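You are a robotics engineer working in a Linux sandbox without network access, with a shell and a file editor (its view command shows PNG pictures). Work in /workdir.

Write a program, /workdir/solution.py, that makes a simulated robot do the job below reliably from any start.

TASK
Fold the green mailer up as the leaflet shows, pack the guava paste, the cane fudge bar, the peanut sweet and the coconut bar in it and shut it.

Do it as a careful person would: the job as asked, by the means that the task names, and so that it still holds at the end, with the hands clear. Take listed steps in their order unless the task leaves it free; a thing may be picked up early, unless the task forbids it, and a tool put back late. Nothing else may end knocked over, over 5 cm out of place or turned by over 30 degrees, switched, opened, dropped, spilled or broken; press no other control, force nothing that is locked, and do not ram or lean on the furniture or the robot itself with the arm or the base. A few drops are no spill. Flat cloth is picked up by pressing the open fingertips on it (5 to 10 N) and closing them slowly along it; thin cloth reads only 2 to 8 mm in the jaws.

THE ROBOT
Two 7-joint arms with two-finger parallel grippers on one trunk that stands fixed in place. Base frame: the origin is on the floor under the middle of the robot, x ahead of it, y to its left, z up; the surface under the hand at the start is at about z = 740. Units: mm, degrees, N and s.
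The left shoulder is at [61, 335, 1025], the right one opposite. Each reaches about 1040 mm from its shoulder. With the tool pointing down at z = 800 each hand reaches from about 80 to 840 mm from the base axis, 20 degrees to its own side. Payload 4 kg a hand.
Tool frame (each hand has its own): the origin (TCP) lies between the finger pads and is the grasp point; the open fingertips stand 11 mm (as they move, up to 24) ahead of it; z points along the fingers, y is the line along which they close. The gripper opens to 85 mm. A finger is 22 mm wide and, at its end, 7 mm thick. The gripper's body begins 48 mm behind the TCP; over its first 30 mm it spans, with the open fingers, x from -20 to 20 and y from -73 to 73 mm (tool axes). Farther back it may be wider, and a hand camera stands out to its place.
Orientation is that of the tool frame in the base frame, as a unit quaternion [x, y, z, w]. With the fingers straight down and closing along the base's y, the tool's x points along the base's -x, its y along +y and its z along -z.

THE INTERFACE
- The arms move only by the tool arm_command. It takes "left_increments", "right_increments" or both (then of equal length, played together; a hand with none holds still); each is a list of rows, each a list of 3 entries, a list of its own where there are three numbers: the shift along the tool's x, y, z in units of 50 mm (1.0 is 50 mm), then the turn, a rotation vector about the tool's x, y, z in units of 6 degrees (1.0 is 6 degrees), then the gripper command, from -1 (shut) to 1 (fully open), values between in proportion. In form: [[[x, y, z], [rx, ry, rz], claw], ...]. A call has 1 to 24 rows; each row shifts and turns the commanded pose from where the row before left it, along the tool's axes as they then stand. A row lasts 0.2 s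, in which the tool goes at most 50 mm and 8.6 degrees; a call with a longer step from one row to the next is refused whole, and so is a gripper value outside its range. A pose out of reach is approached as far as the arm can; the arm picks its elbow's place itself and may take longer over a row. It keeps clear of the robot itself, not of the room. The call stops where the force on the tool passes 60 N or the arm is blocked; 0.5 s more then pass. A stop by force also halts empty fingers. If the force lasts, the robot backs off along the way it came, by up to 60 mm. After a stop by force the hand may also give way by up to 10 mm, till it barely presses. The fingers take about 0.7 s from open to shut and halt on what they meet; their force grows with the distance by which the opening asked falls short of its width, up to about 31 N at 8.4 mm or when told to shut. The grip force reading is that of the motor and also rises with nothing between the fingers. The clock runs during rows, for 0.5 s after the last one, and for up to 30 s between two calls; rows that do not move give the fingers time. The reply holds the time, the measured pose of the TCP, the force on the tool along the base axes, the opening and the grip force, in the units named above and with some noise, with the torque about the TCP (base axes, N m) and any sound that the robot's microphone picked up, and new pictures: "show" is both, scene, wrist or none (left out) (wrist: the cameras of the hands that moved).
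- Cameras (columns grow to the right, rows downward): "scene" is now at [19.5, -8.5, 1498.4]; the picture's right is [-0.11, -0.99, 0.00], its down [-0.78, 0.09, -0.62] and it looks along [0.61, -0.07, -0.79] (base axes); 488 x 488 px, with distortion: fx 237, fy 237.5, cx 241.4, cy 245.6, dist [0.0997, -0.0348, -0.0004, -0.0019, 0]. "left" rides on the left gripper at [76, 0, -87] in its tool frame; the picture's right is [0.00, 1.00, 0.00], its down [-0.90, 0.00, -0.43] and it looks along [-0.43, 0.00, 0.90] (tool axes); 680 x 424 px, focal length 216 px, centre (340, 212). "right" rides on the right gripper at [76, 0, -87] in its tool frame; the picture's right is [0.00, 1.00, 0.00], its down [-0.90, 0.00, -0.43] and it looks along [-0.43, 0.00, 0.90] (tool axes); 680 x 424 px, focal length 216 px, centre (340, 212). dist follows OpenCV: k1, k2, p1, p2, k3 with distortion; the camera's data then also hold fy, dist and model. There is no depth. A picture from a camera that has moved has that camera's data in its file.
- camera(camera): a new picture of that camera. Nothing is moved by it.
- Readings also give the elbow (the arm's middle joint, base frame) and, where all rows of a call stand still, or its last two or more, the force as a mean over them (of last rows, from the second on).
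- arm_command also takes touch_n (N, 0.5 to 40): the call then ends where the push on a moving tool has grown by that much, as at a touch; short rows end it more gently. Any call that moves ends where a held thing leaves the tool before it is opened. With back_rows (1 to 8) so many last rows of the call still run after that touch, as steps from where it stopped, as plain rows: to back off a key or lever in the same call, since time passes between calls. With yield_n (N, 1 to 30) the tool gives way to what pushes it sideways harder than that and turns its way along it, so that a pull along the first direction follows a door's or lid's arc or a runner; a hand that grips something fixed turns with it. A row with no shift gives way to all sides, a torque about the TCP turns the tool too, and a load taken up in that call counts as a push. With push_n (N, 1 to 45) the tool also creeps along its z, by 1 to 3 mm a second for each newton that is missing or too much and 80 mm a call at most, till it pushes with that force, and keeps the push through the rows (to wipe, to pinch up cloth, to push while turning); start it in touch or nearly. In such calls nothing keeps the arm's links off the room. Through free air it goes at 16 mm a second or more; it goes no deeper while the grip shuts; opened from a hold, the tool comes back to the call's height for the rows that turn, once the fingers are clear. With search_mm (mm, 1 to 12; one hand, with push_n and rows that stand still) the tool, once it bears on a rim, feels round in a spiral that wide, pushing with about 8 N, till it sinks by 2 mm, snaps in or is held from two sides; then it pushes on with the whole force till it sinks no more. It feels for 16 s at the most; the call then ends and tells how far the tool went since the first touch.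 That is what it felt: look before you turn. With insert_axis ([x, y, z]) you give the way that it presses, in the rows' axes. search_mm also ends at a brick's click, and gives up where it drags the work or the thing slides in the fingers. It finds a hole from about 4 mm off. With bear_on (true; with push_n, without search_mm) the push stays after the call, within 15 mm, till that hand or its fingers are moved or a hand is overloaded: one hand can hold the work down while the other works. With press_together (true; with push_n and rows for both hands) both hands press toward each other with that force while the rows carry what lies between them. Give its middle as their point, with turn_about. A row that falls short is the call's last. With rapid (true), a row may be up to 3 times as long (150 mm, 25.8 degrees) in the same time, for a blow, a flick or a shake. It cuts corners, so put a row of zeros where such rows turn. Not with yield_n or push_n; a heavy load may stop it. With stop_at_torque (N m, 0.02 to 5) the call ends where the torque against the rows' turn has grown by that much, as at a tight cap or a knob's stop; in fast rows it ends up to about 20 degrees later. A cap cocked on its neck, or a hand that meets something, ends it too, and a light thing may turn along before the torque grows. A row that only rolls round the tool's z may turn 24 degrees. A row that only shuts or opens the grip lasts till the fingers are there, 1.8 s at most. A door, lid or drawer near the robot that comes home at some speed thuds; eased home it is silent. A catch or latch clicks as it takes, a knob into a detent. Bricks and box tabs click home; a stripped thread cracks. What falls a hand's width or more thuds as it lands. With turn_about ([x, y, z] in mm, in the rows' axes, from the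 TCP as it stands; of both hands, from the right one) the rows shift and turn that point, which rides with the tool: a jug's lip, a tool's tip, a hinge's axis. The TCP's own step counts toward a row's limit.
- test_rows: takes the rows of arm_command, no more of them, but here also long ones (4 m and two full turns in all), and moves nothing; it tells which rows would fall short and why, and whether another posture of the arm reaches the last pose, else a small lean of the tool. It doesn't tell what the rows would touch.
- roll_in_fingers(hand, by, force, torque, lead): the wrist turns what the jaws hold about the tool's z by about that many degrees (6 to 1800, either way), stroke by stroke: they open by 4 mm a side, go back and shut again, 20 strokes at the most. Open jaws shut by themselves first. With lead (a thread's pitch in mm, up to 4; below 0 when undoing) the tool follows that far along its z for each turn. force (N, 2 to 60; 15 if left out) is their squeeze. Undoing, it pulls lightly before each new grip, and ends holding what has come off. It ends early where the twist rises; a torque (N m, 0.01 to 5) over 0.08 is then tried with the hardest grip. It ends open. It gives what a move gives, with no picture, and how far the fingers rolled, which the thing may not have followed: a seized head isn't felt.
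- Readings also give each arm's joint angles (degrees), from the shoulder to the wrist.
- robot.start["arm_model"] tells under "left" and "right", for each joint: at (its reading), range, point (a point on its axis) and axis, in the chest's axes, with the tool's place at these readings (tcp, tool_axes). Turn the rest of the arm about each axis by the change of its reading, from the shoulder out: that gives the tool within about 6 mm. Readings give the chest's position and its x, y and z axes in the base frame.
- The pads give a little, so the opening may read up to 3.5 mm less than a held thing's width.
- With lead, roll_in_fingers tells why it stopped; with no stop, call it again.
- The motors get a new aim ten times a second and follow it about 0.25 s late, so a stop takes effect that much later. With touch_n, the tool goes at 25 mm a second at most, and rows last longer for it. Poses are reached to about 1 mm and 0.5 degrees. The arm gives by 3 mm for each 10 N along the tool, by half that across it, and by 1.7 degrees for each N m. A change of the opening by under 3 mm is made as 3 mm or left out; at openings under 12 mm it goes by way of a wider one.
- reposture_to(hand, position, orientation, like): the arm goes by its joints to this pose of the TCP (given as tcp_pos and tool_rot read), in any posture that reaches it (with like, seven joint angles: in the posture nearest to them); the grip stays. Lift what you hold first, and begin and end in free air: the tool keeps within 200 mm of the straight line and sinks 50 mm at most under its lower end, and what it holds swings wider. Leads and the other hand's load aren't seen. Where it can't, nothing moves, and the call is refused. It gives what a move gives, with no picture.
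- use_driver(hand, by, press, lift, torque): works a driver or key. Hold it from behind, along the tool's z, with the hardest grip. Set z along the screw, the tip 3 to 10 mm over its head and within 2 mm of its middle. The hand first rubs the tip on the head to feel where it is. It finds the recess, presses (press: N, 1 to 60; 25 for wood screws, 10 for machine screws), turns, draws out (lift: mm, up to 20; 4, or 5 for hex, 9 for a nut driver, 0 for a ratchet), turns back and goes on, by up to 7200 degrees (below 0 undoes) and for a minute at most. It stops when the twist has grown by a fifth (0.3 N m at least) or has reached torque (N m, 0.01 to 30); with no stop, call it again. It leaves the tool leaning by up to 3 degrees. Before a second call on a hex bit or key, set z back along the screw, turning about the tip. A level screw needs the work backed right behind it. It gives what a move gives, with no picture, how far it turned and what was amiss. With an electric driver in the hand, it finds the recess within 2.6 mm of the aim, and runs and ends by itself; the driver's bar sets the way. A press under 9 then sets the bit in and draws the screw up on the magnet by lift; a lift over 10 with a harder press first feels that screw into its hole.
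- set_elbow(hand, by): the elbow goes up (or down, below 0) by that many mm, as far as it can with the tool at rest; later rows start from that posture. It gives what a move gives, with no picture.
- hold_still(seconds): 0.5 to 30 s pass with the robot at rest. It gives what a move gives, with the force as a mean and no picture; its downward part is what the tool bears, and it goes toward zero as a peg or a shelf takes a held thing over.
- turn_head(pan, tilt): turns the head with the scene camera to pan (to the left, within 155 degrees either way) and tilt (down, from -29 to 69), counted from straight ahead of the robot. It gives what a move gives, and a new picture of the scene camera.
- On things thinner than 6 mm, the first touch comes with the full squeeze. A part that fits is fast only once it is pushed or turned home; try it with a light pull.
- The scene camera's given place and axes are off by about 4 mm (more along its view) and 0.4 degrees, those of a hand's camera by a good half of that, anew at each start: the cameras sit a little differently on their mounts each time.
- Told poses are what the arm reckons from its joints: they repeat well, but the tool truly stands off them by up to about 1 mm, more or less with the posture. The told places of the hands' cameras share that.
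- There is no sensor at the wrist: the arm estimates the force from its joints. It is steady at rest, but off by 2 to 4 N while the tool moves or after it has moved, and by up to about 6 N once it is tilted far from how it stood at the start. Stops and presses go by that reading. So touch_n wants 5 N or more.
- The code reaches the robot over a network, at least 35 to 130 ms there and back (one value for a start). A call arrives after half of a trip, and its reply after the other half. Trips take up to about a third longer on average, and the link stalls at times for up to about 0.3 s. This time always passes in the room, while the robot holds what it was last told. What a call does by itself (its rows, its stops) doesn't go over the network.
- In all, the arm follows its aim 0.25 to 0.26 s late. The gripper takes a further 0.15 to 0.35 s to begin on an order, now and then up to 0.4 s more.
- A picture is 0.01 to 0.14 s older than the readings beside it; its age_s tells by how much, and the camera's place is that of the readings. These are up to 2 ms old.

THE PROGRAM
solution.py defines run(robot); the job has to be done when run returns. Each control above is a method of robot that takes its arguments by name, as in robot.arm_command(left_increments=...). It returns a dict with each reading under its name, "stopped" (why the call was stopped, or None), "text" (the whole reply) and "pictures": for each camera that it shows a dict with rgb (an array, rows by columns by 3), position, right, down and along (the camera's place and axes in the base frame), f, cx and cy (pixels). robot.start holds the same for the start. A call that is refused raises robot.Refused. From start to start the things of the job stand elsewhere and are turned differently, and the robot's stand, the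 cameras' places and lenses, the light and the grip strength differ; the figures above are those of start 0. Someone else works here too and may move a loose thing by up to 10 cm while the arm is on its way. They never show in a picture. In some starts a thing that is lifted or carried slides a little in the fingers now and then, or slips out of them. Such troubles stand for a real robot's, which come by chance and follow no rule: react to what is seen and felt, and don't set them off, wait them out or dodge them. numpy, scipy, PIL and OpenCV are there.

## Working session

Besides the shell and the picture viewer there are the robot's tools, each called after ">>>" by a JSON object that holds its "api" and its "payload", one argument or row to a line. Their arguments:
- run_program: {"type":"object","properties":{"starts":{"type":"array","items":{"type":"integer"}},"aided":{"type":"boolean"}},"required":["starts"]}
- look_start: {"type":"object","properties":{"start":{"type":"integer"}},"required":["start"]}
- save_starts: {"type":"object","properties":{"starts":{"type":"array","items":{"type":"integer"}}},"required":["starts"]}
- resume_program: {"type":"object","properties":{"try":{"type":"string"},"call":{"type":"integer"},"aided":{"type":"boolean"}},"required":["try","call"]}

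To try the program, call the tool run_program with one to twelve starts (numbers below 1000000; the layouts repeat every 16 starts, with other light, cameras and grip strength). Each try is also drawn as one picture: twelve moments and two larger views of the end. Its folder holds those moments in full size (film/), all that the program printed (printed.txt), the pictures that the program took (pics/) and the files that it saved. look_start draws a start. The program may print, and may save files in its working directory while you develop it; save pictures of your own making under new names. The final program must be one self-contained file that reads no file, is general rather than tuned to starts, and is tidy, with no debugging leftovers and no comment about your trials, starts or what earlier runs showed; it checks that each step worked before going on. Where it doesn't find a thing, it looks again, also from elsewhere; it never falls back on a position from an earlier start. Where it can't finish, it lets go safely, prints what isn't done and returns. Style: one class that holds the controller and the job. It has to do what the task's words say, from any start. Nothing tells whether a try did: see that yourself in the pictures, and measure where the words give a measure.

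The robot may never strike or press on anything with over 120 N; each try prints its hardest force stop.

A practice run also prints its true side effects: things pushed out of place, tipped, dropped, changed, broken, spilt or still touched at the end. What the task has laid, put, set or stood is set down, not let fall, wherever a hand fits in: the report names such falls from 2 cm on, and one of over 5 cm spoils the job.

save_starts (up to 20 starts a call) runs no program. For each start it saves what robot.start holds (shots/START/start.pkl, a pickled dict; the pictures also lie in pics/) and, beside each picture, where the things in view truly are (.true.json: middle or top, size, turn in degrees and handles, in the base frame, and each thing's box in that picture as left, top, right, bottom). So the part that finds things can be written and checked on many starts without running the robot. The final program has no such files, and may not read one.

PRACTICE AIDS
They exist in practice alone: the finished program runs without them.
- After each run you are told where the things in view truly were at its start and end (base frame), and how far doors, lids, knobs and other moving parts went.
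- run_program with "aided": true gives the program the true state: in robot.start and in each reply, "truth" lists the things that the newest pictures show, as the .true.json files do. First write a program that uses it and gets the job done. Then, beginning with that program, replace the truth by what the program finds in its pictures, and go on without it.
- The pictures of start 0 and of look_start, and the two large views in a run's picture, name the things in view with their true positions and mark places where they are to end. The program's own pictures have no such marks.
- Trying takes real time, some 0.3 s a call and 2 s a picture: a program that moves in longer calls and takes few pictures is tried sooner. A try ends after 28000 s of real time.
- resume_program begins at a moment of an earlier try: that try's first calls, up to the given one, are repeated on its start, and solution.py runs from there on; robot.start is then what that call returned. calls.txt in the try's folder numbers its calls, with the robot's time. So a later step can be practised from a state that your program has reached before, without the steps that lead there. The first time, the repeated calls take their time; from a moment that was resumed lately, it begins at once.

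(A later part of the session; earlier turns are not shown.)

```bash
cd /workdir; sed -n 830,1130p solution.py
```

```text
                self.retire(-k)
                self.watch(-k)
                plan = self.plan_grasp(name, pose, self.box)
                if plan is not None:
                    self.pack_sweet(name, plan)
                elif np.linalg.norm(pose[:2] - self.box[:2]) < 160:  # the box leaves the hand no room
                    self.retire(k)
                    self.carry_box(self.box + [0, 80 * k, 0])
                else:
                    self.shift_sweet(name, self.zone([(-170, 170, -150, 330)], self.box), self.box)
            if name not in self.packed:
                raise RuntimeError(f'the {name} is not in the box')

    # ---------------------------------------------------------------- bringing the blank to the table's edge

    @staticmethod
    def zone(rectangles, pose):
        """Points of the table all over these rectangles (u from, u to, v from, v to) at a pose."""
        points = [(u, v) for u0, u1, v0, v1 in rectangles
                  for u in np.linspace(u0, u1, 25) for v in np.linspace(v0, v1, 25)]
        return points @ rot(UP, pose[2])[:2, :2].T + pose[:2]

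    def route(self, goal):
        """Poses through which the blank slides. A wide turn is made where little of it hangs over the edge."""
        turn = wrap(goal[2] - self.box[2])
        yaws = self.box[2] + np.linspace(0, turn, int(abs(turn) / 12) + 2)
        turning = [np.r_[[self.edge[0] + 175, 0] - rot(UP, yaw)[:2, :2] @ PIVOT, yaw] for yaw in yaws]
        return [self.box, *(turning if abs(turn) > 40 else []), np.r_[goal[:2], yaws[-1]]]

    def clear_way(self, stops):
        """Shift the sweets that are in the way of the blank or the hands, or awkward to take once the box stands."""
        poses = [pose for a, b in zip(stops, stops[1:]) for pose in np.linspace(a, b, 8)]
        swept = np.vstack([self.rim[1][::2, :2] @ rot(UP, pose[2])[:2, :2].T + pose[:2] for pose in poses])
        keep_off = np.vstack([swept, self.zone(WORK_ZONE, stops[-1])])
        shifted = False
        for name, (length, width, *_) in SWEETS.items():
            for _ in range(12):
                if self.sweets[name] is None:
                    self.find_sweets([name])
                pose = self.sweets[name]
                local = np.abs((keep_off - pose[:2]) @ rot(UP, pose[2])[:2, :2])
                in_the_way = (local < [length / 2 + 8, width / 2 + 8]).all(1).any()
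                if not in_the_way and self.plan_grasp(name, pose, self.station()):
                    break
                self.shift_sweet(name, keep_off, None)
                self.retire(1 if pose[1] < 0 else -1)
                shifted = True
            else:
                raise RuntimeError(f'the {name} stays in the way')
        return shifted

    def drag(self, stops):
        """Slide the mailer through these poses under both hands, pulling on until the arms' give is made up."""
        poses = [pose for a, b in zip([self.box, *stops], stops)
                 for pose in np.linspace(a, b, int(np.linalg.norm((b - a) * [1, 1, 2.5]) / 15) + 2)[1:]]
        tips = {k: self.local(k)[:2] for k in HANDS}
        ways = {k: [(np.r_[pose[:2] + rot(UP, pose[2])[:2, :2] @ tips[k], self.aim[k][0][2]],) for pose in poses]
                for k in HANDS}
        self.move_both(ways)
        for _ in range(4):
            behind = {k: (ways[k][-1][0] - self.pose(k)[0]) * [1, 1, 0] for k in HANDS}
            if max(map(np.linalg.norm, behind.values())) < 1.5:
                break
            self.move_both({k: [(self.aim[k][0] + behind[k],)] for k in HANDS})
        self.move_both({k: [(np.r_[self.pose(k)[0][:2], self.aim[k][0][2]],)] for k in HANDS})
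        self.box = stops[-1]

    def slide(self, tips, stops):
        """Press on the flat blank at tips and drag it, for as long as the fingertips stay where they were put."""
        self.move_both({k: [self.tip_at(*tips[k], 60, DOWN), self.tip_at(*tips[k], 12, DOWN)] for k in HANDS})
        self.move_both({k: [self.tip_at(*tips[k], -6, DOWN)] for k in HANDS}, step=8)
        for _ in range(4):
            self.look(1, -1)
            if self.off(stops[-1]) < 2.5 or max(np.linalg.norm(self.local(k)[:2] - tips[k]) for k in HANDS) > 14:
                break
            self.drag(stops)
            stops = stops[-1:]
        self.move_both({k: [self.raised(k, 20), self.raised(k, 125)] for k in HANDS})

    def position(self):
        """Slide the blank to where its front wall overhangs the table's edge."""
        goal = self.at_edge(50)
        for _ in range(12):
            self.move_both({k: [([self.edge[0] + 150, -215 * k, 930], rot([1, 0, 0], 15 * k) @ DOWN, 0)]
                            for k in HANDS}, rest=1)
            self.look(1, -1)
            stops = self.route(goal)
            if self.clear_way(stops):
                continue
            if self.off(goal) < 4:
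                return self.go_home()
            yaw, middle = stops[-1][2], [0, 24]
            if len(stops) > 2:
                stops = [stop for stop in stops[:-1] if abs(stop[2] - stops[0][2]) < 75]
                yaw, middle = (stops[0][2] + stops[-1][2]) / 2, [0, 10]
            self.slide({k: rot(UP, -yaw)[:2, :2] @ [0, -105 * k] + middle for k in HANDS}, stops[1:])
        raise RuntimeError('the mailer does not slide to its place')

    # ---------------------------------------------------------------- folding the walls

    def watch(self, *hands, check=()):
        """Take these hands to their perches and look."""
        self.move_both({k: [self.perch(k)] for k in hands}, rest=1)
        return self.look(*hands, check=check)

    def press(self, k, u, v, orientation, depth=18, above=30):
        """Hold the base down with the shut fingertips; the arm's spring makes some 30 N of the depth."""
        self.move(k, self.touch((u, v, above), -UP, orientation), self.touch((u, v, 8), -UP, orientation))
        self.move(k, self.touch((u, v, 2 * SKIN - depth), -UP, orientation), step=10)
        if self.pose(k)[0][2] - self.aim[k][0][2] < depth / 2:
            raise RuntimeError('the hand does not bear on the mailer')

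    def inside(self, k):
        return abs(self.local(k)[0]) < 80

    def hold(self, k, aside=True):
        """Hold the base down between the walls: aside, to leave the other hand room, or else clear of the ears."""
        u, orientation = (28, self.lean(k, 18, -25)) if aside else (14, self.lean(k, 11, -45))
        self.move(k, self.raised(k, max(0, TABLE + (40 if self.inside(k) else 110) - self.aim[k][0][2])))
        self.press(k, u * k, 5, orientation, depth=17, above=20 if self.inside(k) else 70)

    def let_go(self, k):
        self.move(k, self.drawn_back(k, 110), self.touch((200 * k, -10, 130), -UP, self.lean(k, 15)))

    def back_wall(self):
        """Rock the blank on the table's edge to get a finger under the lid, and lift lid and wall with it."""
        self.watch(1, -1, check=['back'])
        if self.angles['back'] > 65:
            return
        if self.angles['back'] < 20 and self.off(self.at_edge(50)) > 9:
            self.position()
            self.watch(1, -1)
        low, middle, high = self.lean(1, 62, 10, -80), self.lean(1, 50, 30, -60), self.lean(1, 30, 30, -30)
        rocking = self.lean(-1, 20, -90)

        def behind(angle, u, radius, orientation):
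            normal = np.array([0, -sind(angle), cosd(angle)])
            point = np.array([u, 54 + radius * cosd(angle), SKIN + radius * sind(angle)]) - SKIN * normal
            return self.touch(point, normal, orientation)

        self.move_both({-1: [self.touch((-15, -97, 30), -UP, rocking)],
                        1: [self.touch((175, 190, 70), -UP, low), self.touch((160, 186, 4), -UP, low)]})
        self.move(-1, self.touch((-15, -97, -11), -UP, rocking), step=8)
        self.move(1, self.touch((108, 176, 4), -UP, low), step=25)
        self.move(-1, self.touch((-15, -97, 30), -UP, rocking), step=15)
        self.press(-1, -42, -20, self.lean(-1, 57, -75, 15), above=40)
        self.move(1, *[behind(angle, 105, 128, low) for angle in (20, 35, 50)], step=15)
        self.move(1, behind(65, 108, 128, low), behind(80, 108, 126, low), behind(95, 108, 122, middle), step=20)
        self.move(1, behind(105, 85, 100, middle), behind(115, 60, 70, high), behind(122, 45, 50, high),
                  *[behind(angle, 45, 46, high) for angle in (130, 145, 159)], step=15)
        self.wait(CREASE_TIME)
        self.move(1, behind(120, 45, 46, high), behind(100, 70, 46, middle), behind(85, 125, 50, middle),
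                  behind(70, 175, 60, middle), step=20)
        self.angles['back'] = 85
        self.watch(1, check=['back'])
        if self.angles['back'] < 65:
            raise RuntimeError('the back wall does not stand')

    def front_wall(self):
        """Lift the overhanging front wall from below."""
        holding, pushing = self.lean(-1, 40, -5), self.lean(1, 35, -90)

        def corner(v, h):
            return self.at(28, v, h) - pushing @ [-11, 0, TIP], pushing

        def outside(angle):
            normal = np.array([0, sind(angle), cosd(angle)])
            point = np.array([28, -54 - 44 * cosd(angle), SKIN + 44 * sind(angle)]) - SKIN * normal
            return self.touch(point, normal, pushing)

        if not self.inside(-1):
            self.watch(1, -1)
        self.move_both({-1: [self.raised(-1, 25), self.touch((-40, -10, 40), -UP, self.lean(-1, 35, -30)),
                             self.touch((-50, 17, 30), -UP, holding)],
                        1: [self.touch((150, -80, 110), -UP, self.lean(1, 10, -90)),
                            self.touch((28, -135, 40), -UP, pushing)]})
        self.press(-1, -50, 17, holding)
        self.move(1, corner(-122, 0), corner(-100, -28), step=20)
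        self.move(1, corner(-92, -28), corner(-92, 14), *map(outside, (*range(45, 136, 15), 147, 157)), step=12)
        self.wait(CREASE_TIME)
        self.move(1, *map(outside, (120, 100, 80, 60)), step=20)
        self.move(1, self.raised(1, 70))
        self.hold(-1)
        self.angles['front'] = 86
        self.move(1, self.touch((200, -50, 125), -UP, self.lean(1, 20, -20)))
        self.watch(1, check=['front'])
        if self.angles['front'] < 65:
            raise RuntimeError('the front wall does not stand')

    def ear(self, k, end):
        """Push the ear on side k at the front (-1) or back (1) flat against its wall; it springs back to square."""
        up, inward = np.array([0, end * cosd(88), sind(88)]), np.array([0, -end * sind(88), cosd(88)])

        def behind(angle):
            def blend(*values):
                return np.interp(angle, [0, 60, 100, 160], values)

            along = np.array([k * cosd(angle), 0, 0]) + inward * sind(angle)
            normal = inward * cosd(angle) - [k * sind(angle), 0, 0]
            orientation = (self.lean(k, blend(50, 45, 35, 28), blend(12, 0, -20, -45)) if end > 0 else
                           self.lean(k, blend(21, 25, 25, 22), blend(-70, -25, 0, 20)))
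            point = [89.5 * k, 54 * end, SKIN] + up * blend(12, 16, 16, 11) + along * blend(38, 38, 38, 36)
            return self.touch(point - SKIN * normal, normal, orientation)

        start, side = behind(-36), self.axes() @ [k * (end > 0), 0, 0]
        self.move(k, (start[0] + 70 * side + 75 * UP, *start[1:]), (start[0] + 45 * side + 8 * UP,), start)
        self.move(k, *map(behind, (*range(0, 166, 15), 174)), step=15, rest=8)
        self.move(k, *map(behind, (149, 124, 99, 74, 60)), step=20)
        self.move(k, self.shifted(k, 45 * k, 0, 10), self.shifted(k, 0, 0, 60))

    def ears(self, k):
        names = [('back ear', k), ('front ear', k)]
        if not self.inside(-k):
            if self.inside(k):
                self.let_go(k)
            self.hold(-k)
            self.watch(k)
        for name, end in zip(names, (1, -1)):
            if self.angles[name] < 60:
                self.ear(k, end)
                self.angles[name] = 90
        self.watch(k, check=['front', *names])  # turning its ear in leans the front wall out a little
        if min(self.angles[name] for name in names) < 60:
            raise RuntimeError('an ear is not turned in')

    def upright(self):
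        """Whether the front and back walls stand so that a side wall passes over their ears."""
        return self.angles['front'] > 83 and self.angles['back'] > 80

    def square(self):
        """Press the front and back walls upright again."""
        def before(v, h, u=70):
            return self.touch((-u, v, h), [0, 1, 0], self.lean(-1, 20))

        def behind(v, h, u=76):
            return self.touch((-u, v, h), [0, -1, 0], self.lean(-1, 55, 14, 14))

        if not self.inside(1):
            self.watch(1, -1)
        for beyond in (0, 2, 4):
            self.hold(1, aside=False)
            self.move(-1, before(-60, 135, 190), before(-84, 90), before(-84, 35))
            self.move(-1, before(-53 + beyond, 35), step=10, rest=2)
            self.move(-1, before(-80, 35), before(-60, 110, 175), behind(90, 80, 200), behind(85, 40))
            self.move(-1, behind(52 - beyond, 40), step=10, rest=2)
            self.move(-1, behind(85, 40), behind(90, 80, 200))
            self.angles.update(front=87, back=87)
            self.watch(-1)
            if self.upright():
                return
        raise RuntimeError('the front and back walls are not upright')

    def overhangs(self, k):
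        """Whether a finger fits under the front corner of the flat side k, clear of the table's edge."""
        x, y, _ = self.at(225 * k, -45, 0)
        return 17 < self.edge[0] + self.edge[1] * y - x < 34

    def overhang(self):
        """Slide the box out until the front corners of its flat sides overhang the table's edge."""
        if not self.inside(1):
            self.watch(1, -1)
        for _ in range(5):
            if not self.upright():
                self.square()
            elif all(map(self.overhangs, HANDS)):
                return
            else:
                self.hold(1, aside=False)
                self.move(-1, self.touch((-160, 10, 60), -UP, self.lean(-1, 25)))
                self.press(-1, -135, 14, self.lean(-1, 25), depth=10)
                self.drag([self.at_edge(17)])
                self.move(-1, self.raised(-1, 15), self.touch((-170, 14, 60), -UP, self.lean(-1, 25)))
                self.watch(-1)
        raise RuntimeError("the box does not slide to the table's edge")

    def finger_at(self, k, u, h, lean, opening, behind, v=-12):
        """The waypoint that puts the inner finger's tip, so far behind its pad, at a point on side k."""
        position, orientation, _ = self.tip_at(u * k, v, h, self.lean(k, lean), opening)
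        return position - k * orientation[:, 1] * (opening / 2 + behind), orientation, opening

    def set_side(self, k, *angles):
        self.angles.update(zip((('outer', k), ('top', k), ('inner', k)), angles))

    def lift_side(self, k):
        """Lift the flat side from below and hook one finger over it."""
        def under(u, h):
            return self.tip_at(u * k, -45, h, self.lean(k, 40))

        def outside(angle, radius, lean, opening=0, v=-12):
            return self.finger_at(k, 93 + radius * cosd(angle) + SKIN * sind(angle),
                                  SKIN + radius * sind(angle) - SKIN * cosd(angle), lean, opening, 7, v)

        def over(angle, radius, lean):
            return self.finger_at(k, 93 - radius * sind(angle), 59 + radius * cosd(angle), lean, 48, 7)

        if not self.overhangs(k):
            raise RuntimeError("the side does not overhang the table's edge")
        self.move(k, under(250, 70), under(243, 14), step=30)
        self.move(k, under(240, -12), under(224, -28), step=10)
        self.move(k, under(204, -28), under(200, 15), outside(20, 102, 40, v=-38), outside(35, 102, 40, v=-28),
                  outside(50, 104, 40, v=-20), outside(65, 107, 45), outside(80, 109, 48), outside(90, 109, 50),
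```

```bash
cd /workdir; sed -n 1130,1423p solution.py
```

```text
                  outside(50, 104, 40, v=-20), outside(65, 107, 45), outside(80, 109, 48), outside(90, 109, 50),
                  step=15)
        self.move(k, outside(90, 109, 50, 48), step=9, rest=2)
        self.move(k, over(15, 49, 46), over(30, 47, 39), over(45, 45, 31), over(60, 43, 22), over(75, 42, 14), step=10)

    def raise_side(self, k):
        """Raise a side that has sprung half open with one finger, the other finger standing over its inner wall."""
        def outside(angle, lean, opening=80, away=0):
            radius = 50 + away
            return self.finger_at(k, 93 + radius * cosd(angle) + SKIN * sind(angle),
                                  SKIN + radius * sind(angle) - SKIN * cosd(angle), lean, opening, -opening)

        self.move(k, self.tip_at(215 * k, -12, 110, self.lean(k, 50), 80), outside(14, 55, away=35))
        self.move(k, outside(22, 55), outside(40, 55), outside(60, 50), outside(75, 46), outside(90, 42), step=12)
        self.move(k, outside(90, 36, 64), outside(88, 28, 52), self.finger_at(k, 56, 66, 16, 48, 0), step=8, turn=4)

    def roll_in(self, k):
        """Roll the inner wall of the raised side k down and pinch it against the outer wall."""
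        def within(u, h, opening, lean=0):
            return self.finger_at(k, u, h, lean, opening, 0)

        self.clicks = 0
        self.set_side(k, 90, 90, 90)
        self.move(k, within(56, 59, 48, 8), within(56, 48, 48, 4), step=10)
        self.move(k, within(55, 35, 44), within(56, 23, 41), step=6, rest=1)
        self.move(k, within(62, 16, 34), within(69, 12, 26), step=4, rest=2)
        if self.pose(k)[0][2] - self.aim[k][0][2] > 9:
            raise RuntimeError('the inner wall is caught')
        self.move(k, within(77, 13, 18), step=4, rest=2)
        for h in (14, 14, 16, 18, 13, 20):  # rising eases the inner wall's tabs along the floor
            self.move(k, within(89.5, h, 0), step=5, rest=4)
            if self.width(k) < 11.5:
                break
        if not 6 < self.width(k) < 11.5:
            raise RuntimeError('the side wall does not close')
        self.move(k, (None, None, 44), rest=4)
        self.move(k, self.raised(k, 72))

    def seat(self, k):
        """Press on the side wall's top until its tabs click into their slots."""
        pressing = self.lean(k, 10)
        self.move(k, self.tip_at(88 * k, -8, 80, pressing), rest=3)
        for v, depth in ((-8, 49), (-24, 45), (16, 45), (-8, 40)):
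            self.move(k, *[self.tip_at(88 * k, v, h, pressing) for h in (70, 64, 56, depth)], step=8, rest=2)
            self.move(k, self.tip_at(88 * k, v, 80, pressing))
            if self.clicks >= 2:
                return
        raise RuntimeError("the side wall's tabs do not click home")

    def side_wall(self, k):
        outer = self.angles['outer', k]
        if outer < 90:
            (self.raise_side if outer else self.lift_side)(k)
            self.roll_in(k)
        self.seat(k)

    def astride(self, k, h, opening):
        return self.at(89.5 * k, -8, h + TIP), self.lean(k), opening

    def pinch_wall(self, k):
        """Hold the box down by a finished side wall."""
        self.move(k, self.astride(k, 85, 36), rest=2)
        self.move(k, self.astride(k, 35, 36), self.astride(k, 35, 0), step=25, rest=3)
        if not 6 < self.width(k) < 13:
            raise RuntimeError('the side wall is not between the fingers')
        self.move(k, self.astride(k, 31, 0))

    def move_box(self, goal):
        """Move the box to a pose by its pinched left wall."""
        self.move(-1, self.astride(-1, 40, 0))
        self.box = goal
        self.move(-1, self.astride(-1, 40, 0), self.astride(-1, 34, 0), step=25)

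    def review_side(self, k):
        """With both hands clear, see whether side k lies flat, has sprung half open or stands."""
        self.watch(1, -1, check=[('outer', k)])
        outer = self.angles['outer', k]
        self.set_side(k, *((0, 0, 0) if outer < 25 else (outer, 40, 45) if outer < 80 else (90, 90, 90)))
        self.look(1, -1)

    def left_side(self):
        if not self.inside(1):
            self.review_side(-1)
            if not self.angles['outer', -1]:
                self.overhang()
            elif not self.upright():
                self.square()
        self.hold(1)
        self.side_wall(-1)

    def right_side(self):
        if not self.inside(1):
            self.review_side(1)
        self.pinch_wall(-1)
        if self.inside(1):
            self.let_go(1)
        self.watch(1)
        if not self.angles['outer', 1] and not self.overhangs(1):
            self.move_box(self.at_edge(19))
            self.move(-1, self.astride(-1, 31, 0))
            self.look(1)
        self.side_wall(1)

    def carry_box(self, goal):
        """Carry the box to a pose by its left wall and let go of it."""
        if self.grip[-1] > 0 or self.width(-1) < 6:
            self.watch(1, -1)
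            self.pinch_wall(-1)
        self.move(1, self.raised(1, 40), self.tip_at(260, -10, 140, self.lean(1, 15)))
        self.move_box(goal)
        self.move(-1, self.astride(-1, 34, 40), rest=4)
        self.move(-1, self.astride(-1, 130, 40), self.tip_at(-230, -20, 130, self.lean(-1), 40))
        self.go_home()
        self.watch(1, -1)
        if self.off(goal) > 20:
            raise RuntimeError('the box is not where it was to go')

    # ---------------------------------------------------------------- shutting the lid

    @staticmethod
    def lid_axes(angle):
        """The lid's hinge, the way along the lid from it and the lid's inward normal."""
        return np.array([[0, 54, 59.25], [0, -sind(angle), cosd(angle)], [0, -cosd(angle), -sind(angle)]])

    def tool_axes(self, x, z):
        return self.axes() @ np.column_stack([x, np.cross(z, x), z])

    def on_wing(self, k, fold, lid, height=68, opening=0):
        hinge, along, inward = self.lid_axes(lid)
        wing = np.array([k * cosd(fold), 0, 0]) + inward * sind(fold)
        point = hinge + [83 * k, 0, 0] + wing * 26 + along * (height + TIP)
        return self.at(*point), self.tool_axes(-wing, -along), opening

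    def on_tuck(self, fold, u=66, opening=0):
        hinge, along, inward = self.lid_axes(HALF_SHUT)
        tuck = along * cosd(fold) + inward * sind(fold)
        point = hinge + along * 105 + tuck * 41 + [u + TIP, 0, 0]
        return self.at(*point), self.tool_axes(-tuck, [-1, 0, 0]), opening

    def brace(self, lid, back=1, up=0):
        """The left hand lying on the lid with its fingertips behind the back wall, so that lid and box both stay."""
        hinge, along, inward = self.lid_axes(lid - 36)
        point = hinge + [0, back, up] - inward * 11.5 + along * (TIP - 17)
        return self.at(*point), self.tool_axes([1, 0, 0], -along), 0

    def edge_at(self, point, into, orientation):
        """The waypoint at which the fingertips' leading edge, going along into, is at a point."""
        x, y, _ = orientation.T @ self.axes() @ into
        return self.at(*point) - orientation @ [11 * np.tanh(3 * x), 7 * np.tanh(3 * y), TIP], orientation, 0

    def has_card(self, k):
        return 1.2 < self.width(k) < 6

    def fold_wings(self):
        """Pinch both wings, fold them in and lean the lid by them until they are inside the walls."""
        lid, folds = self.angles['lid'], {k: self.angles['wing', k] for k in HANDS}
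        self.move_both({k: [self.on_wing(k, folds[k], lid, 125, 40)] for k in HANDS})
        self.move_both({k: [self.on_wing(k, folds[k], lid, 68, 40), self.on_wing(k, folds[k], lid)] for k in HANDS},
                       step=20, rest=4)
        if not all(map(self.has_card, HANDS)):
            raise RuntimeError('a wing is not between the fingers')
        self.angles.update(zip(LID, (30, self.angles['tuck'], 84, 84)))  # as they spring back if let go
        self.move_both({k: [self.on_wing(k, fold, lid) for fold in np.linspace(folds[k], 93, 9)[1:]] for k in HANDS},
                       turn=6)
        self.move_both({k: [self.on_wing(k, 93, angle) for angle in np.linspace(lid, HALF_SHUT, 9)[1:]]
                        + [self.on_wing(k, 90, HALF_SHUT)] for k in HANDS}, turn=4, rest=2)
        if not all(map(self.has_card, HANDS)):
            raise RuntimeError('a wing has slipped from the fingers')

    def leave_wing(self, k):
        self.move(k, self.on_wing(k, 90, HALF_SHUT, 68, 16), rest=3)
        self.move(k, self.on_wing(k, 90, HALF_SHUT, 125, 16), step=20)

    def brace_lid(self):
        above = self.brace(HALF_SHUT, 25, 60)
        self.move(-1, self.shifted(-1, -70, 0, 0), (self.at(-170, 10, 190), *above[1:]),
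                  (above[0] + self.axes() @ [-100, 0, 20],), above)
        self.move(-1, self.brace(HALF_SHUT, 12, 8), self.brace(HALF_SHUT), step=15)

    def fold_tuck(self):
        """The right hand takes the tuck flap and folds it, while the left changes over to bracing the lid."""
        start = self.angles['tuck']
        self.leave_wing(1)
        self.move(1, self.shifted(1, 70, 0, 0), self.on_tuck(start, 130, 50))
        self.move(1, self.on_tuck(start, 66, 50), self.on_tuck(start), step=20, rest=4)
        if not self.has_card(1):
            raise RuntimeError('the tuck flap is not between the fingers')
        self.leave_wing(-1)
        self.brace_lid()
        self.angles['tuck'] = 60
        self.move(1, *map(self.on_tuck, np.linspace(start, 95, 13)[1:]), turn=2, rest=5)
        self.move(1, *map(self.on_tuck, np.linspace(95, 58, 5)[1:]), turn=3)
        self.move(1, self.on_tuck(58, 66, 24), rest=3)
        self.move(1, self.on_tuck(58, 130, 24))

    def close_lid(self):
        """A fingertip steers the tuck flap inside the front wall as the lid comes down."""
        steering = self.lean(1, 58, -40, 130)

        def on_flap(lid, fold, radius=45):
            hinge, along, inward = self.lid_axes(lid)
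            normal = inward * cosd(fold) - along * sind(fold)
            point = hinge + along * 105 + (along * cosd(fold) + inward * sind(fold)) * radius - normal * SKIN
            return self.edge_at(point, normal, steering)

        self.move(1, (self.at(150, -90, 170), steering, 0), on_flap(HALF_SHUT, 10))
        self.move(1, *[on_flap(HALF_SHUT, fold, min(45, 72 - 0.295 * fold)) for fold in range(40, 121, 10)], step=8)
        self.move_both({1: [on_flap(60, 120, 36), on_flap(64, 118, 33), on_flap(69, 112, 27)],
                        -1: [self.brace(60), self.brace(64), self.brace(69)]}, step=12)
        self.move(1, self.shifted(1, 15, -25, 10), self.shifted(1, 120, -30, 30))
        self.move(-1, self.brace(76), self.brace(83), self.brace(88), turn=3)
        self.move(-1, self.brace(80, 10, 25), self.brace(HALF_SHUT, 0, 60))

    def press_lid(self, k, orientation):
        """Press the lid home near its front edge, until the fingertips bear on it at the height of a shut lid."""
        def on_lid(u, h):
            return self.touch((u, -28, h), -UP, orientation)

        for u in (0, -40, 40, 0):
            self.move(k, on_lid(u, 115), on_lid(u, 85))
            self.move(k, on_lid(u, 48), step=5, rest=5)
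            height = 48 + self.pose(k)[0][2] - self.aim[k][0][2]
            self.move(k, on_lid(u, 60), on_lid(u, 115), step=25)
            if abs(height - SHUT_HEIGHT) < 3.5:
                return
        raise RuntimeError('the lid does not go home')

    def shut(self):
        """Shut the lid, going on from how far its wings and its flap are seen to be folded."""
        self.watch(1, -1, check=LID)
        if self.off(self.station()) > 20:
            self.carry_box(self.station())
        self.move_both({k: [(self.at(260 * k, 0, 300),)] for k in HANDS})
        for k in HANDS:
            self.reposture(k, self.on_wing(k, 0, 0)[1], ELBOW_OUT_CAMERA_IN)
        if self.angles['lid'] < 70:
            if self.angles['tuck'] < 30:
                self.fold_wings()
                self.fold_tuck()
            else:
                self.brace_lid()
            self.close_lid()
        self.angles.update(dict.fromkeys(LID, 90))
        self.press_lid(-1, self.brace(HALF_SHUT)[1])
        self.go_home()
        self.watch(1, -1, check=LID)
        if min(self.angles[name] for name in LID) < 80:
            raise RuntimeError('the lid is not shut')
        if self.angles['back'] + self.angles['lid'] < 178.5:
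            self.press_lid(1, self.lean(1, 15))
        self.move_both({k: [(self.at(260 * k, 0, 280),)] for k in HANDS})

    # ---------------------------------------------------------------- the whole job

    def steps(self):
        return [('finding the things', self.survey),
                ("bringing the mailer to the table's edge", self.position),
                ('raising the back wall', self.back_wall),
                ('raising the front wall', self.front_wall),
                ('turning the right ears in', lambda: self.ears(1)),
                ('turning the left ears in', lambda: self.ears(-1)),
                ('squaring the walls', self.square),
                ('sliding the box out', self.overhang),
                ('rolling the left side in', self.left_side),
                ('rolling the right side in', self.right_side),
                ('moving the box back from the edge', lambda: self.carry_box(self.station())),
                ('packing the sweets', self.pack),
                ('shutting the lid', self.shut)]

    def attempt(self, what, step):
        """Do a step; after trouble, clear the hands and try it again."""
        for _ in range(3):
            try:
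                step()
                return True
            except (RuntimeError, self.robot.Refused) as trouble:
                print(f'Trouble in {what}: {trouble}')
            try:
                self.withdraw()
            except (RuntimeError, self.robot.Refused) as trouble:
                print(f'Trouble in clearing the hands: {trouble}')
        return False

    def work(self):
        steps = self.steps()
        for index, (what, step) in enumerate(steps):
            if not self.attempt(what, step):
                print('Not done: ' + '; '.join(what for what, _ in steps[index:]))
                return
        print('The mailer is folded, packed and shut.')


def run(robot):
    Job(robot).work()
```

```bash
cd /workdir; ls runs/049_start148; cat runs/049_start148/printed.txt; sed -n 195,230p runs/049_start148/calls.txt | cut -c1-260; ls runs/049_start148/pics | grep png | tr '\n' ' '; cat tmp/mp.py
```

```text
calls.txt
film
film.png
pics
printed.txt
solution.py
Trouble in rolling the right side in: stopped in row 3 (right hand): the force on the tool passed its limit at 60 N (the readings are from after the stop); the commanded pose is now the measured one
The mailer is folded, packed and shut.
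195 344.1 s arm_command
196 344.9 s arm_command
197 345.8 s arm_command
198 345.9 s camera
199 346.0 s camera
200 346.9 s arm_command
201 347.8 s arm_command
202 348.6 s arm_command
203 348.6 s camera
204 348.7 s camera
205 350.8 s arm_command
206 352.5 s arm_command
207 356.5 s arm_command
208 358.0 s arm_command
209 360.2 s arm_command
210 361.1 s arm_command
211 362.7 s arm_command
212 364.4 s arm_command
213 366.3 s arm_command
214 368.3 s arm_command
215 370.5 s arm_command
216 371.6 s arm_command
217 373.1 s arm_command
218 375.1 s arm_command
219 375.8 s arm_command
220 377.4 s arm_command
221 378.1 s arm_command
222 380.3 s arm_command
223 382.2 s arm_command
224 384.2 s arm_command
225 385.9 s arm_command
226 387.4 s reposture_to
227 388.2 s reposture_to
228 390.9 s arm_command
229 390.9 s camera
230 391.0 s camera
000_left.png 000_right.png 000_scene.png 001_scene.png 007_scene.png 008_left.png 009_right.png 013_scene.png 014_left.png 015_right.png 020_scene.png 021_right.png 022_left.png 027_left.png 030_left.png 046_scene.png 047_right.png 048_left.png 051_scene.png 052_right.png 053_left.png 057_scene.png 058_right.png 059_left.png 063_scene.png 064_right.png 065_left.png 068_scene.png 069_right.png 070_left.png 076_scene.png 077_right.png 078_left.png 094_scene.png 095_right.png 112_scene.png 113_right.png 125_scene.png 126_right.png 132_scene.png 133_left.png 145_scene.png 146_left.png 157_scene.png 158_left.png 170_scene.png 171_left.png 197_scene.png 198_right.png 213_scene.png 214_right.png 215_left.png 216_scene.png 217_right.png 218_left.png 223_scene.png 224_right.png 228_scene.png 229_right.png 256_scene.png 257_right.png 258_left.png 262_scene.png 263_right.png 266_left.png 268_left.png 273_scene.png 274_right.png 282_left.png 287_scene.png 288_right.png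 292_left.png 294_left.png 301_scene.png 302_right.png 310_left.png 315_scene.png 316_left.png 319_right.png 321_right.png 326_scene.png 327_left.png 335_right.png 340_scene.png 341_left.png 344_right.png 346_right.png 351_scene.png 352_left.png 360_right.png 363_scene.png 364_right.png 365_left.png 403_scene.png 404_right.png 405_left.png import sys
from PIL import Image, ImageDraw
d=sys.argv[1]; fs=sys.argv[2:]
n=2 if len(fs)<=4 else 3
W,H=(680,424) if n==2 else (544,340)
M=Image.new('RGB',(W*n,H*((len(fs)+n-1)//n)))
for i,f in enumerate(fs):
    p=f'runs/{d}/'+(f if '/' in f else 'pics/'+f)+'.png'
    im=Image.open(p).convert('RGB'); s=min(W/im.width,H/im.height); im=im.resize((int(im.width*s),int(im.height*s)),Image.LANCZOS)
    ImageDraw.Draw(im).text((5,5),f,fill=(255,255,0))
    M.paste(im,(W*(i%n),H*(i//n)))
M.save('tmp/m.png')
```

View /workdir/tmp/m_049_after.png

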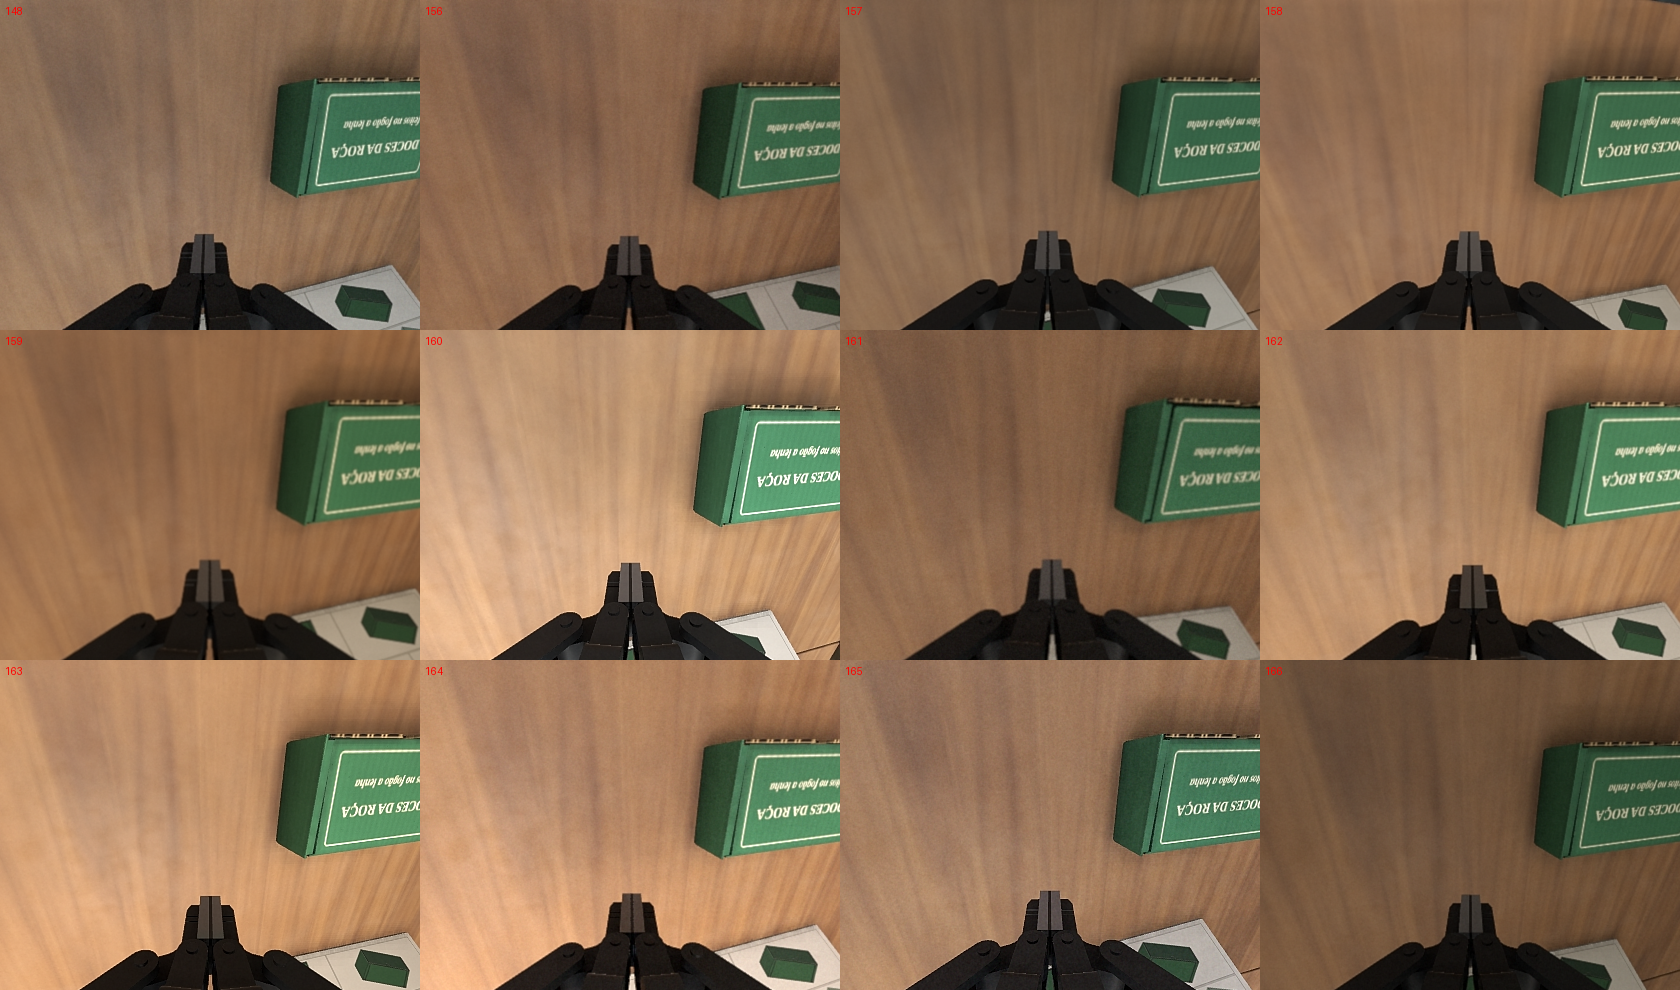

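```bash
cd /workdir; python3 tmp/mp.py 049_start148 197_scene 198_right 213_scene 214_right 215_left 217_right 218_left 224_right 229_right; cp tmp/m.png tmp/m148.png; ls runs/049_start161/pics | grep png | tail -14 | tr '\n' ' '; ls runs/049_start161/film; grep -n camera runs/049_start148/calls.txt | sed -n 1,80p | tr '\n' ';'
```

```text
360_right.png 362_right.png 367_scene.png 368_left.png 376_right.png 379_scene.png 380_right.png 381_left.png 431_scene.png 432_right.png 433_left.png 451_scene.png 452_right.png 453_left.png 00_0s.png
01_39s.png
02_85s.png
03_120s.png
04_162s.png
05_268s.png
06_371s.png
07_444s.png
08_517s.png
09_564s.png
10_679s.png
11_758s.png
6:6 8.4 s camera;7:7 8.5 s camera;8:8 8.6 s camera;11:11 14.7 s camera;12:12 14.8 s camera;13:13 14.8 s camera;16:16 40.7 s camera;17:17 40.7 s camera;18:18 40.8 s camera;22:22 51.5 s camera;24:24 53.3 s camera;36:36 77.7 s camera;37:37 77.8 s camera;38:38 77.9 s camera;41:41 81.2 s camera;42:42 81.3 s camera;43:43 81.4 s camera;47:47 84.9 s camera;48:48 85.0 s camera;49:49 85.0 s camera;53:53 87.7 s camera;54:54 87.8 s camera;55:55 87.8 s camera;58:58 91.2 s camera;59:59 91.3 s camera;60:60 91.3 s camera;65:65 97.5 s camera;66:66 97.6 s camera;67:67 97.7 s camera;80:80 139.6 s camera;81:81 139.7 s camera;95:95 179.7 s camera;96:96 179.7 s camera;106:106 204.2 s camera;107:107 204.3 s camera;113:113 212.7 s camera;114:114 212.8 s camera;124:124 238.9 s camera;125:125 239.0 s camera;135:135 255.9 s camera;136:136 255.9 s camera;148:148 267.9 s camera;149:149 268.0 s camera;173:173 306.8 s camera;174:174 306.8 s camera;188:188 338.7 s camera;189:189 338.8 s camera;190:190 338.8 s camera;191:191 339.3 s camera;192:192 339.4 s camera;193:193 339.5 s camera;198:198 345.9 s camera;199:199 346.0 s camera;203:203 348.6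 s camera;204:204 348.7 s camera;229:229 390.9 s camera;230:230 391.0 s camera;231:231 391.1 s camera;235:235 395.4 s camera;236:236 395.4 s camera;239:239 399.5 s camera;241:241 401.2 s camera;246:246 409.9 s camera;247:247 409.9 s camera;255:255 420.3 s camera;260:260 426.1 s camera;261:261 426.2 s camera;265:265 434.0 s camera;267:267 435.8 s camera;273:273 448.6 s camera;274:274 448.7 s camera;282:282 458.5 s camera;287:287 465.1 s camera;288:288 465.2 s camera;291:291 469.4 s camera;293:293 471.0 s camera;298:298 479.4 s camera;299:299 479.4 s camera;307:307 488.9 s camera;312:312 495.0 s camera;
```

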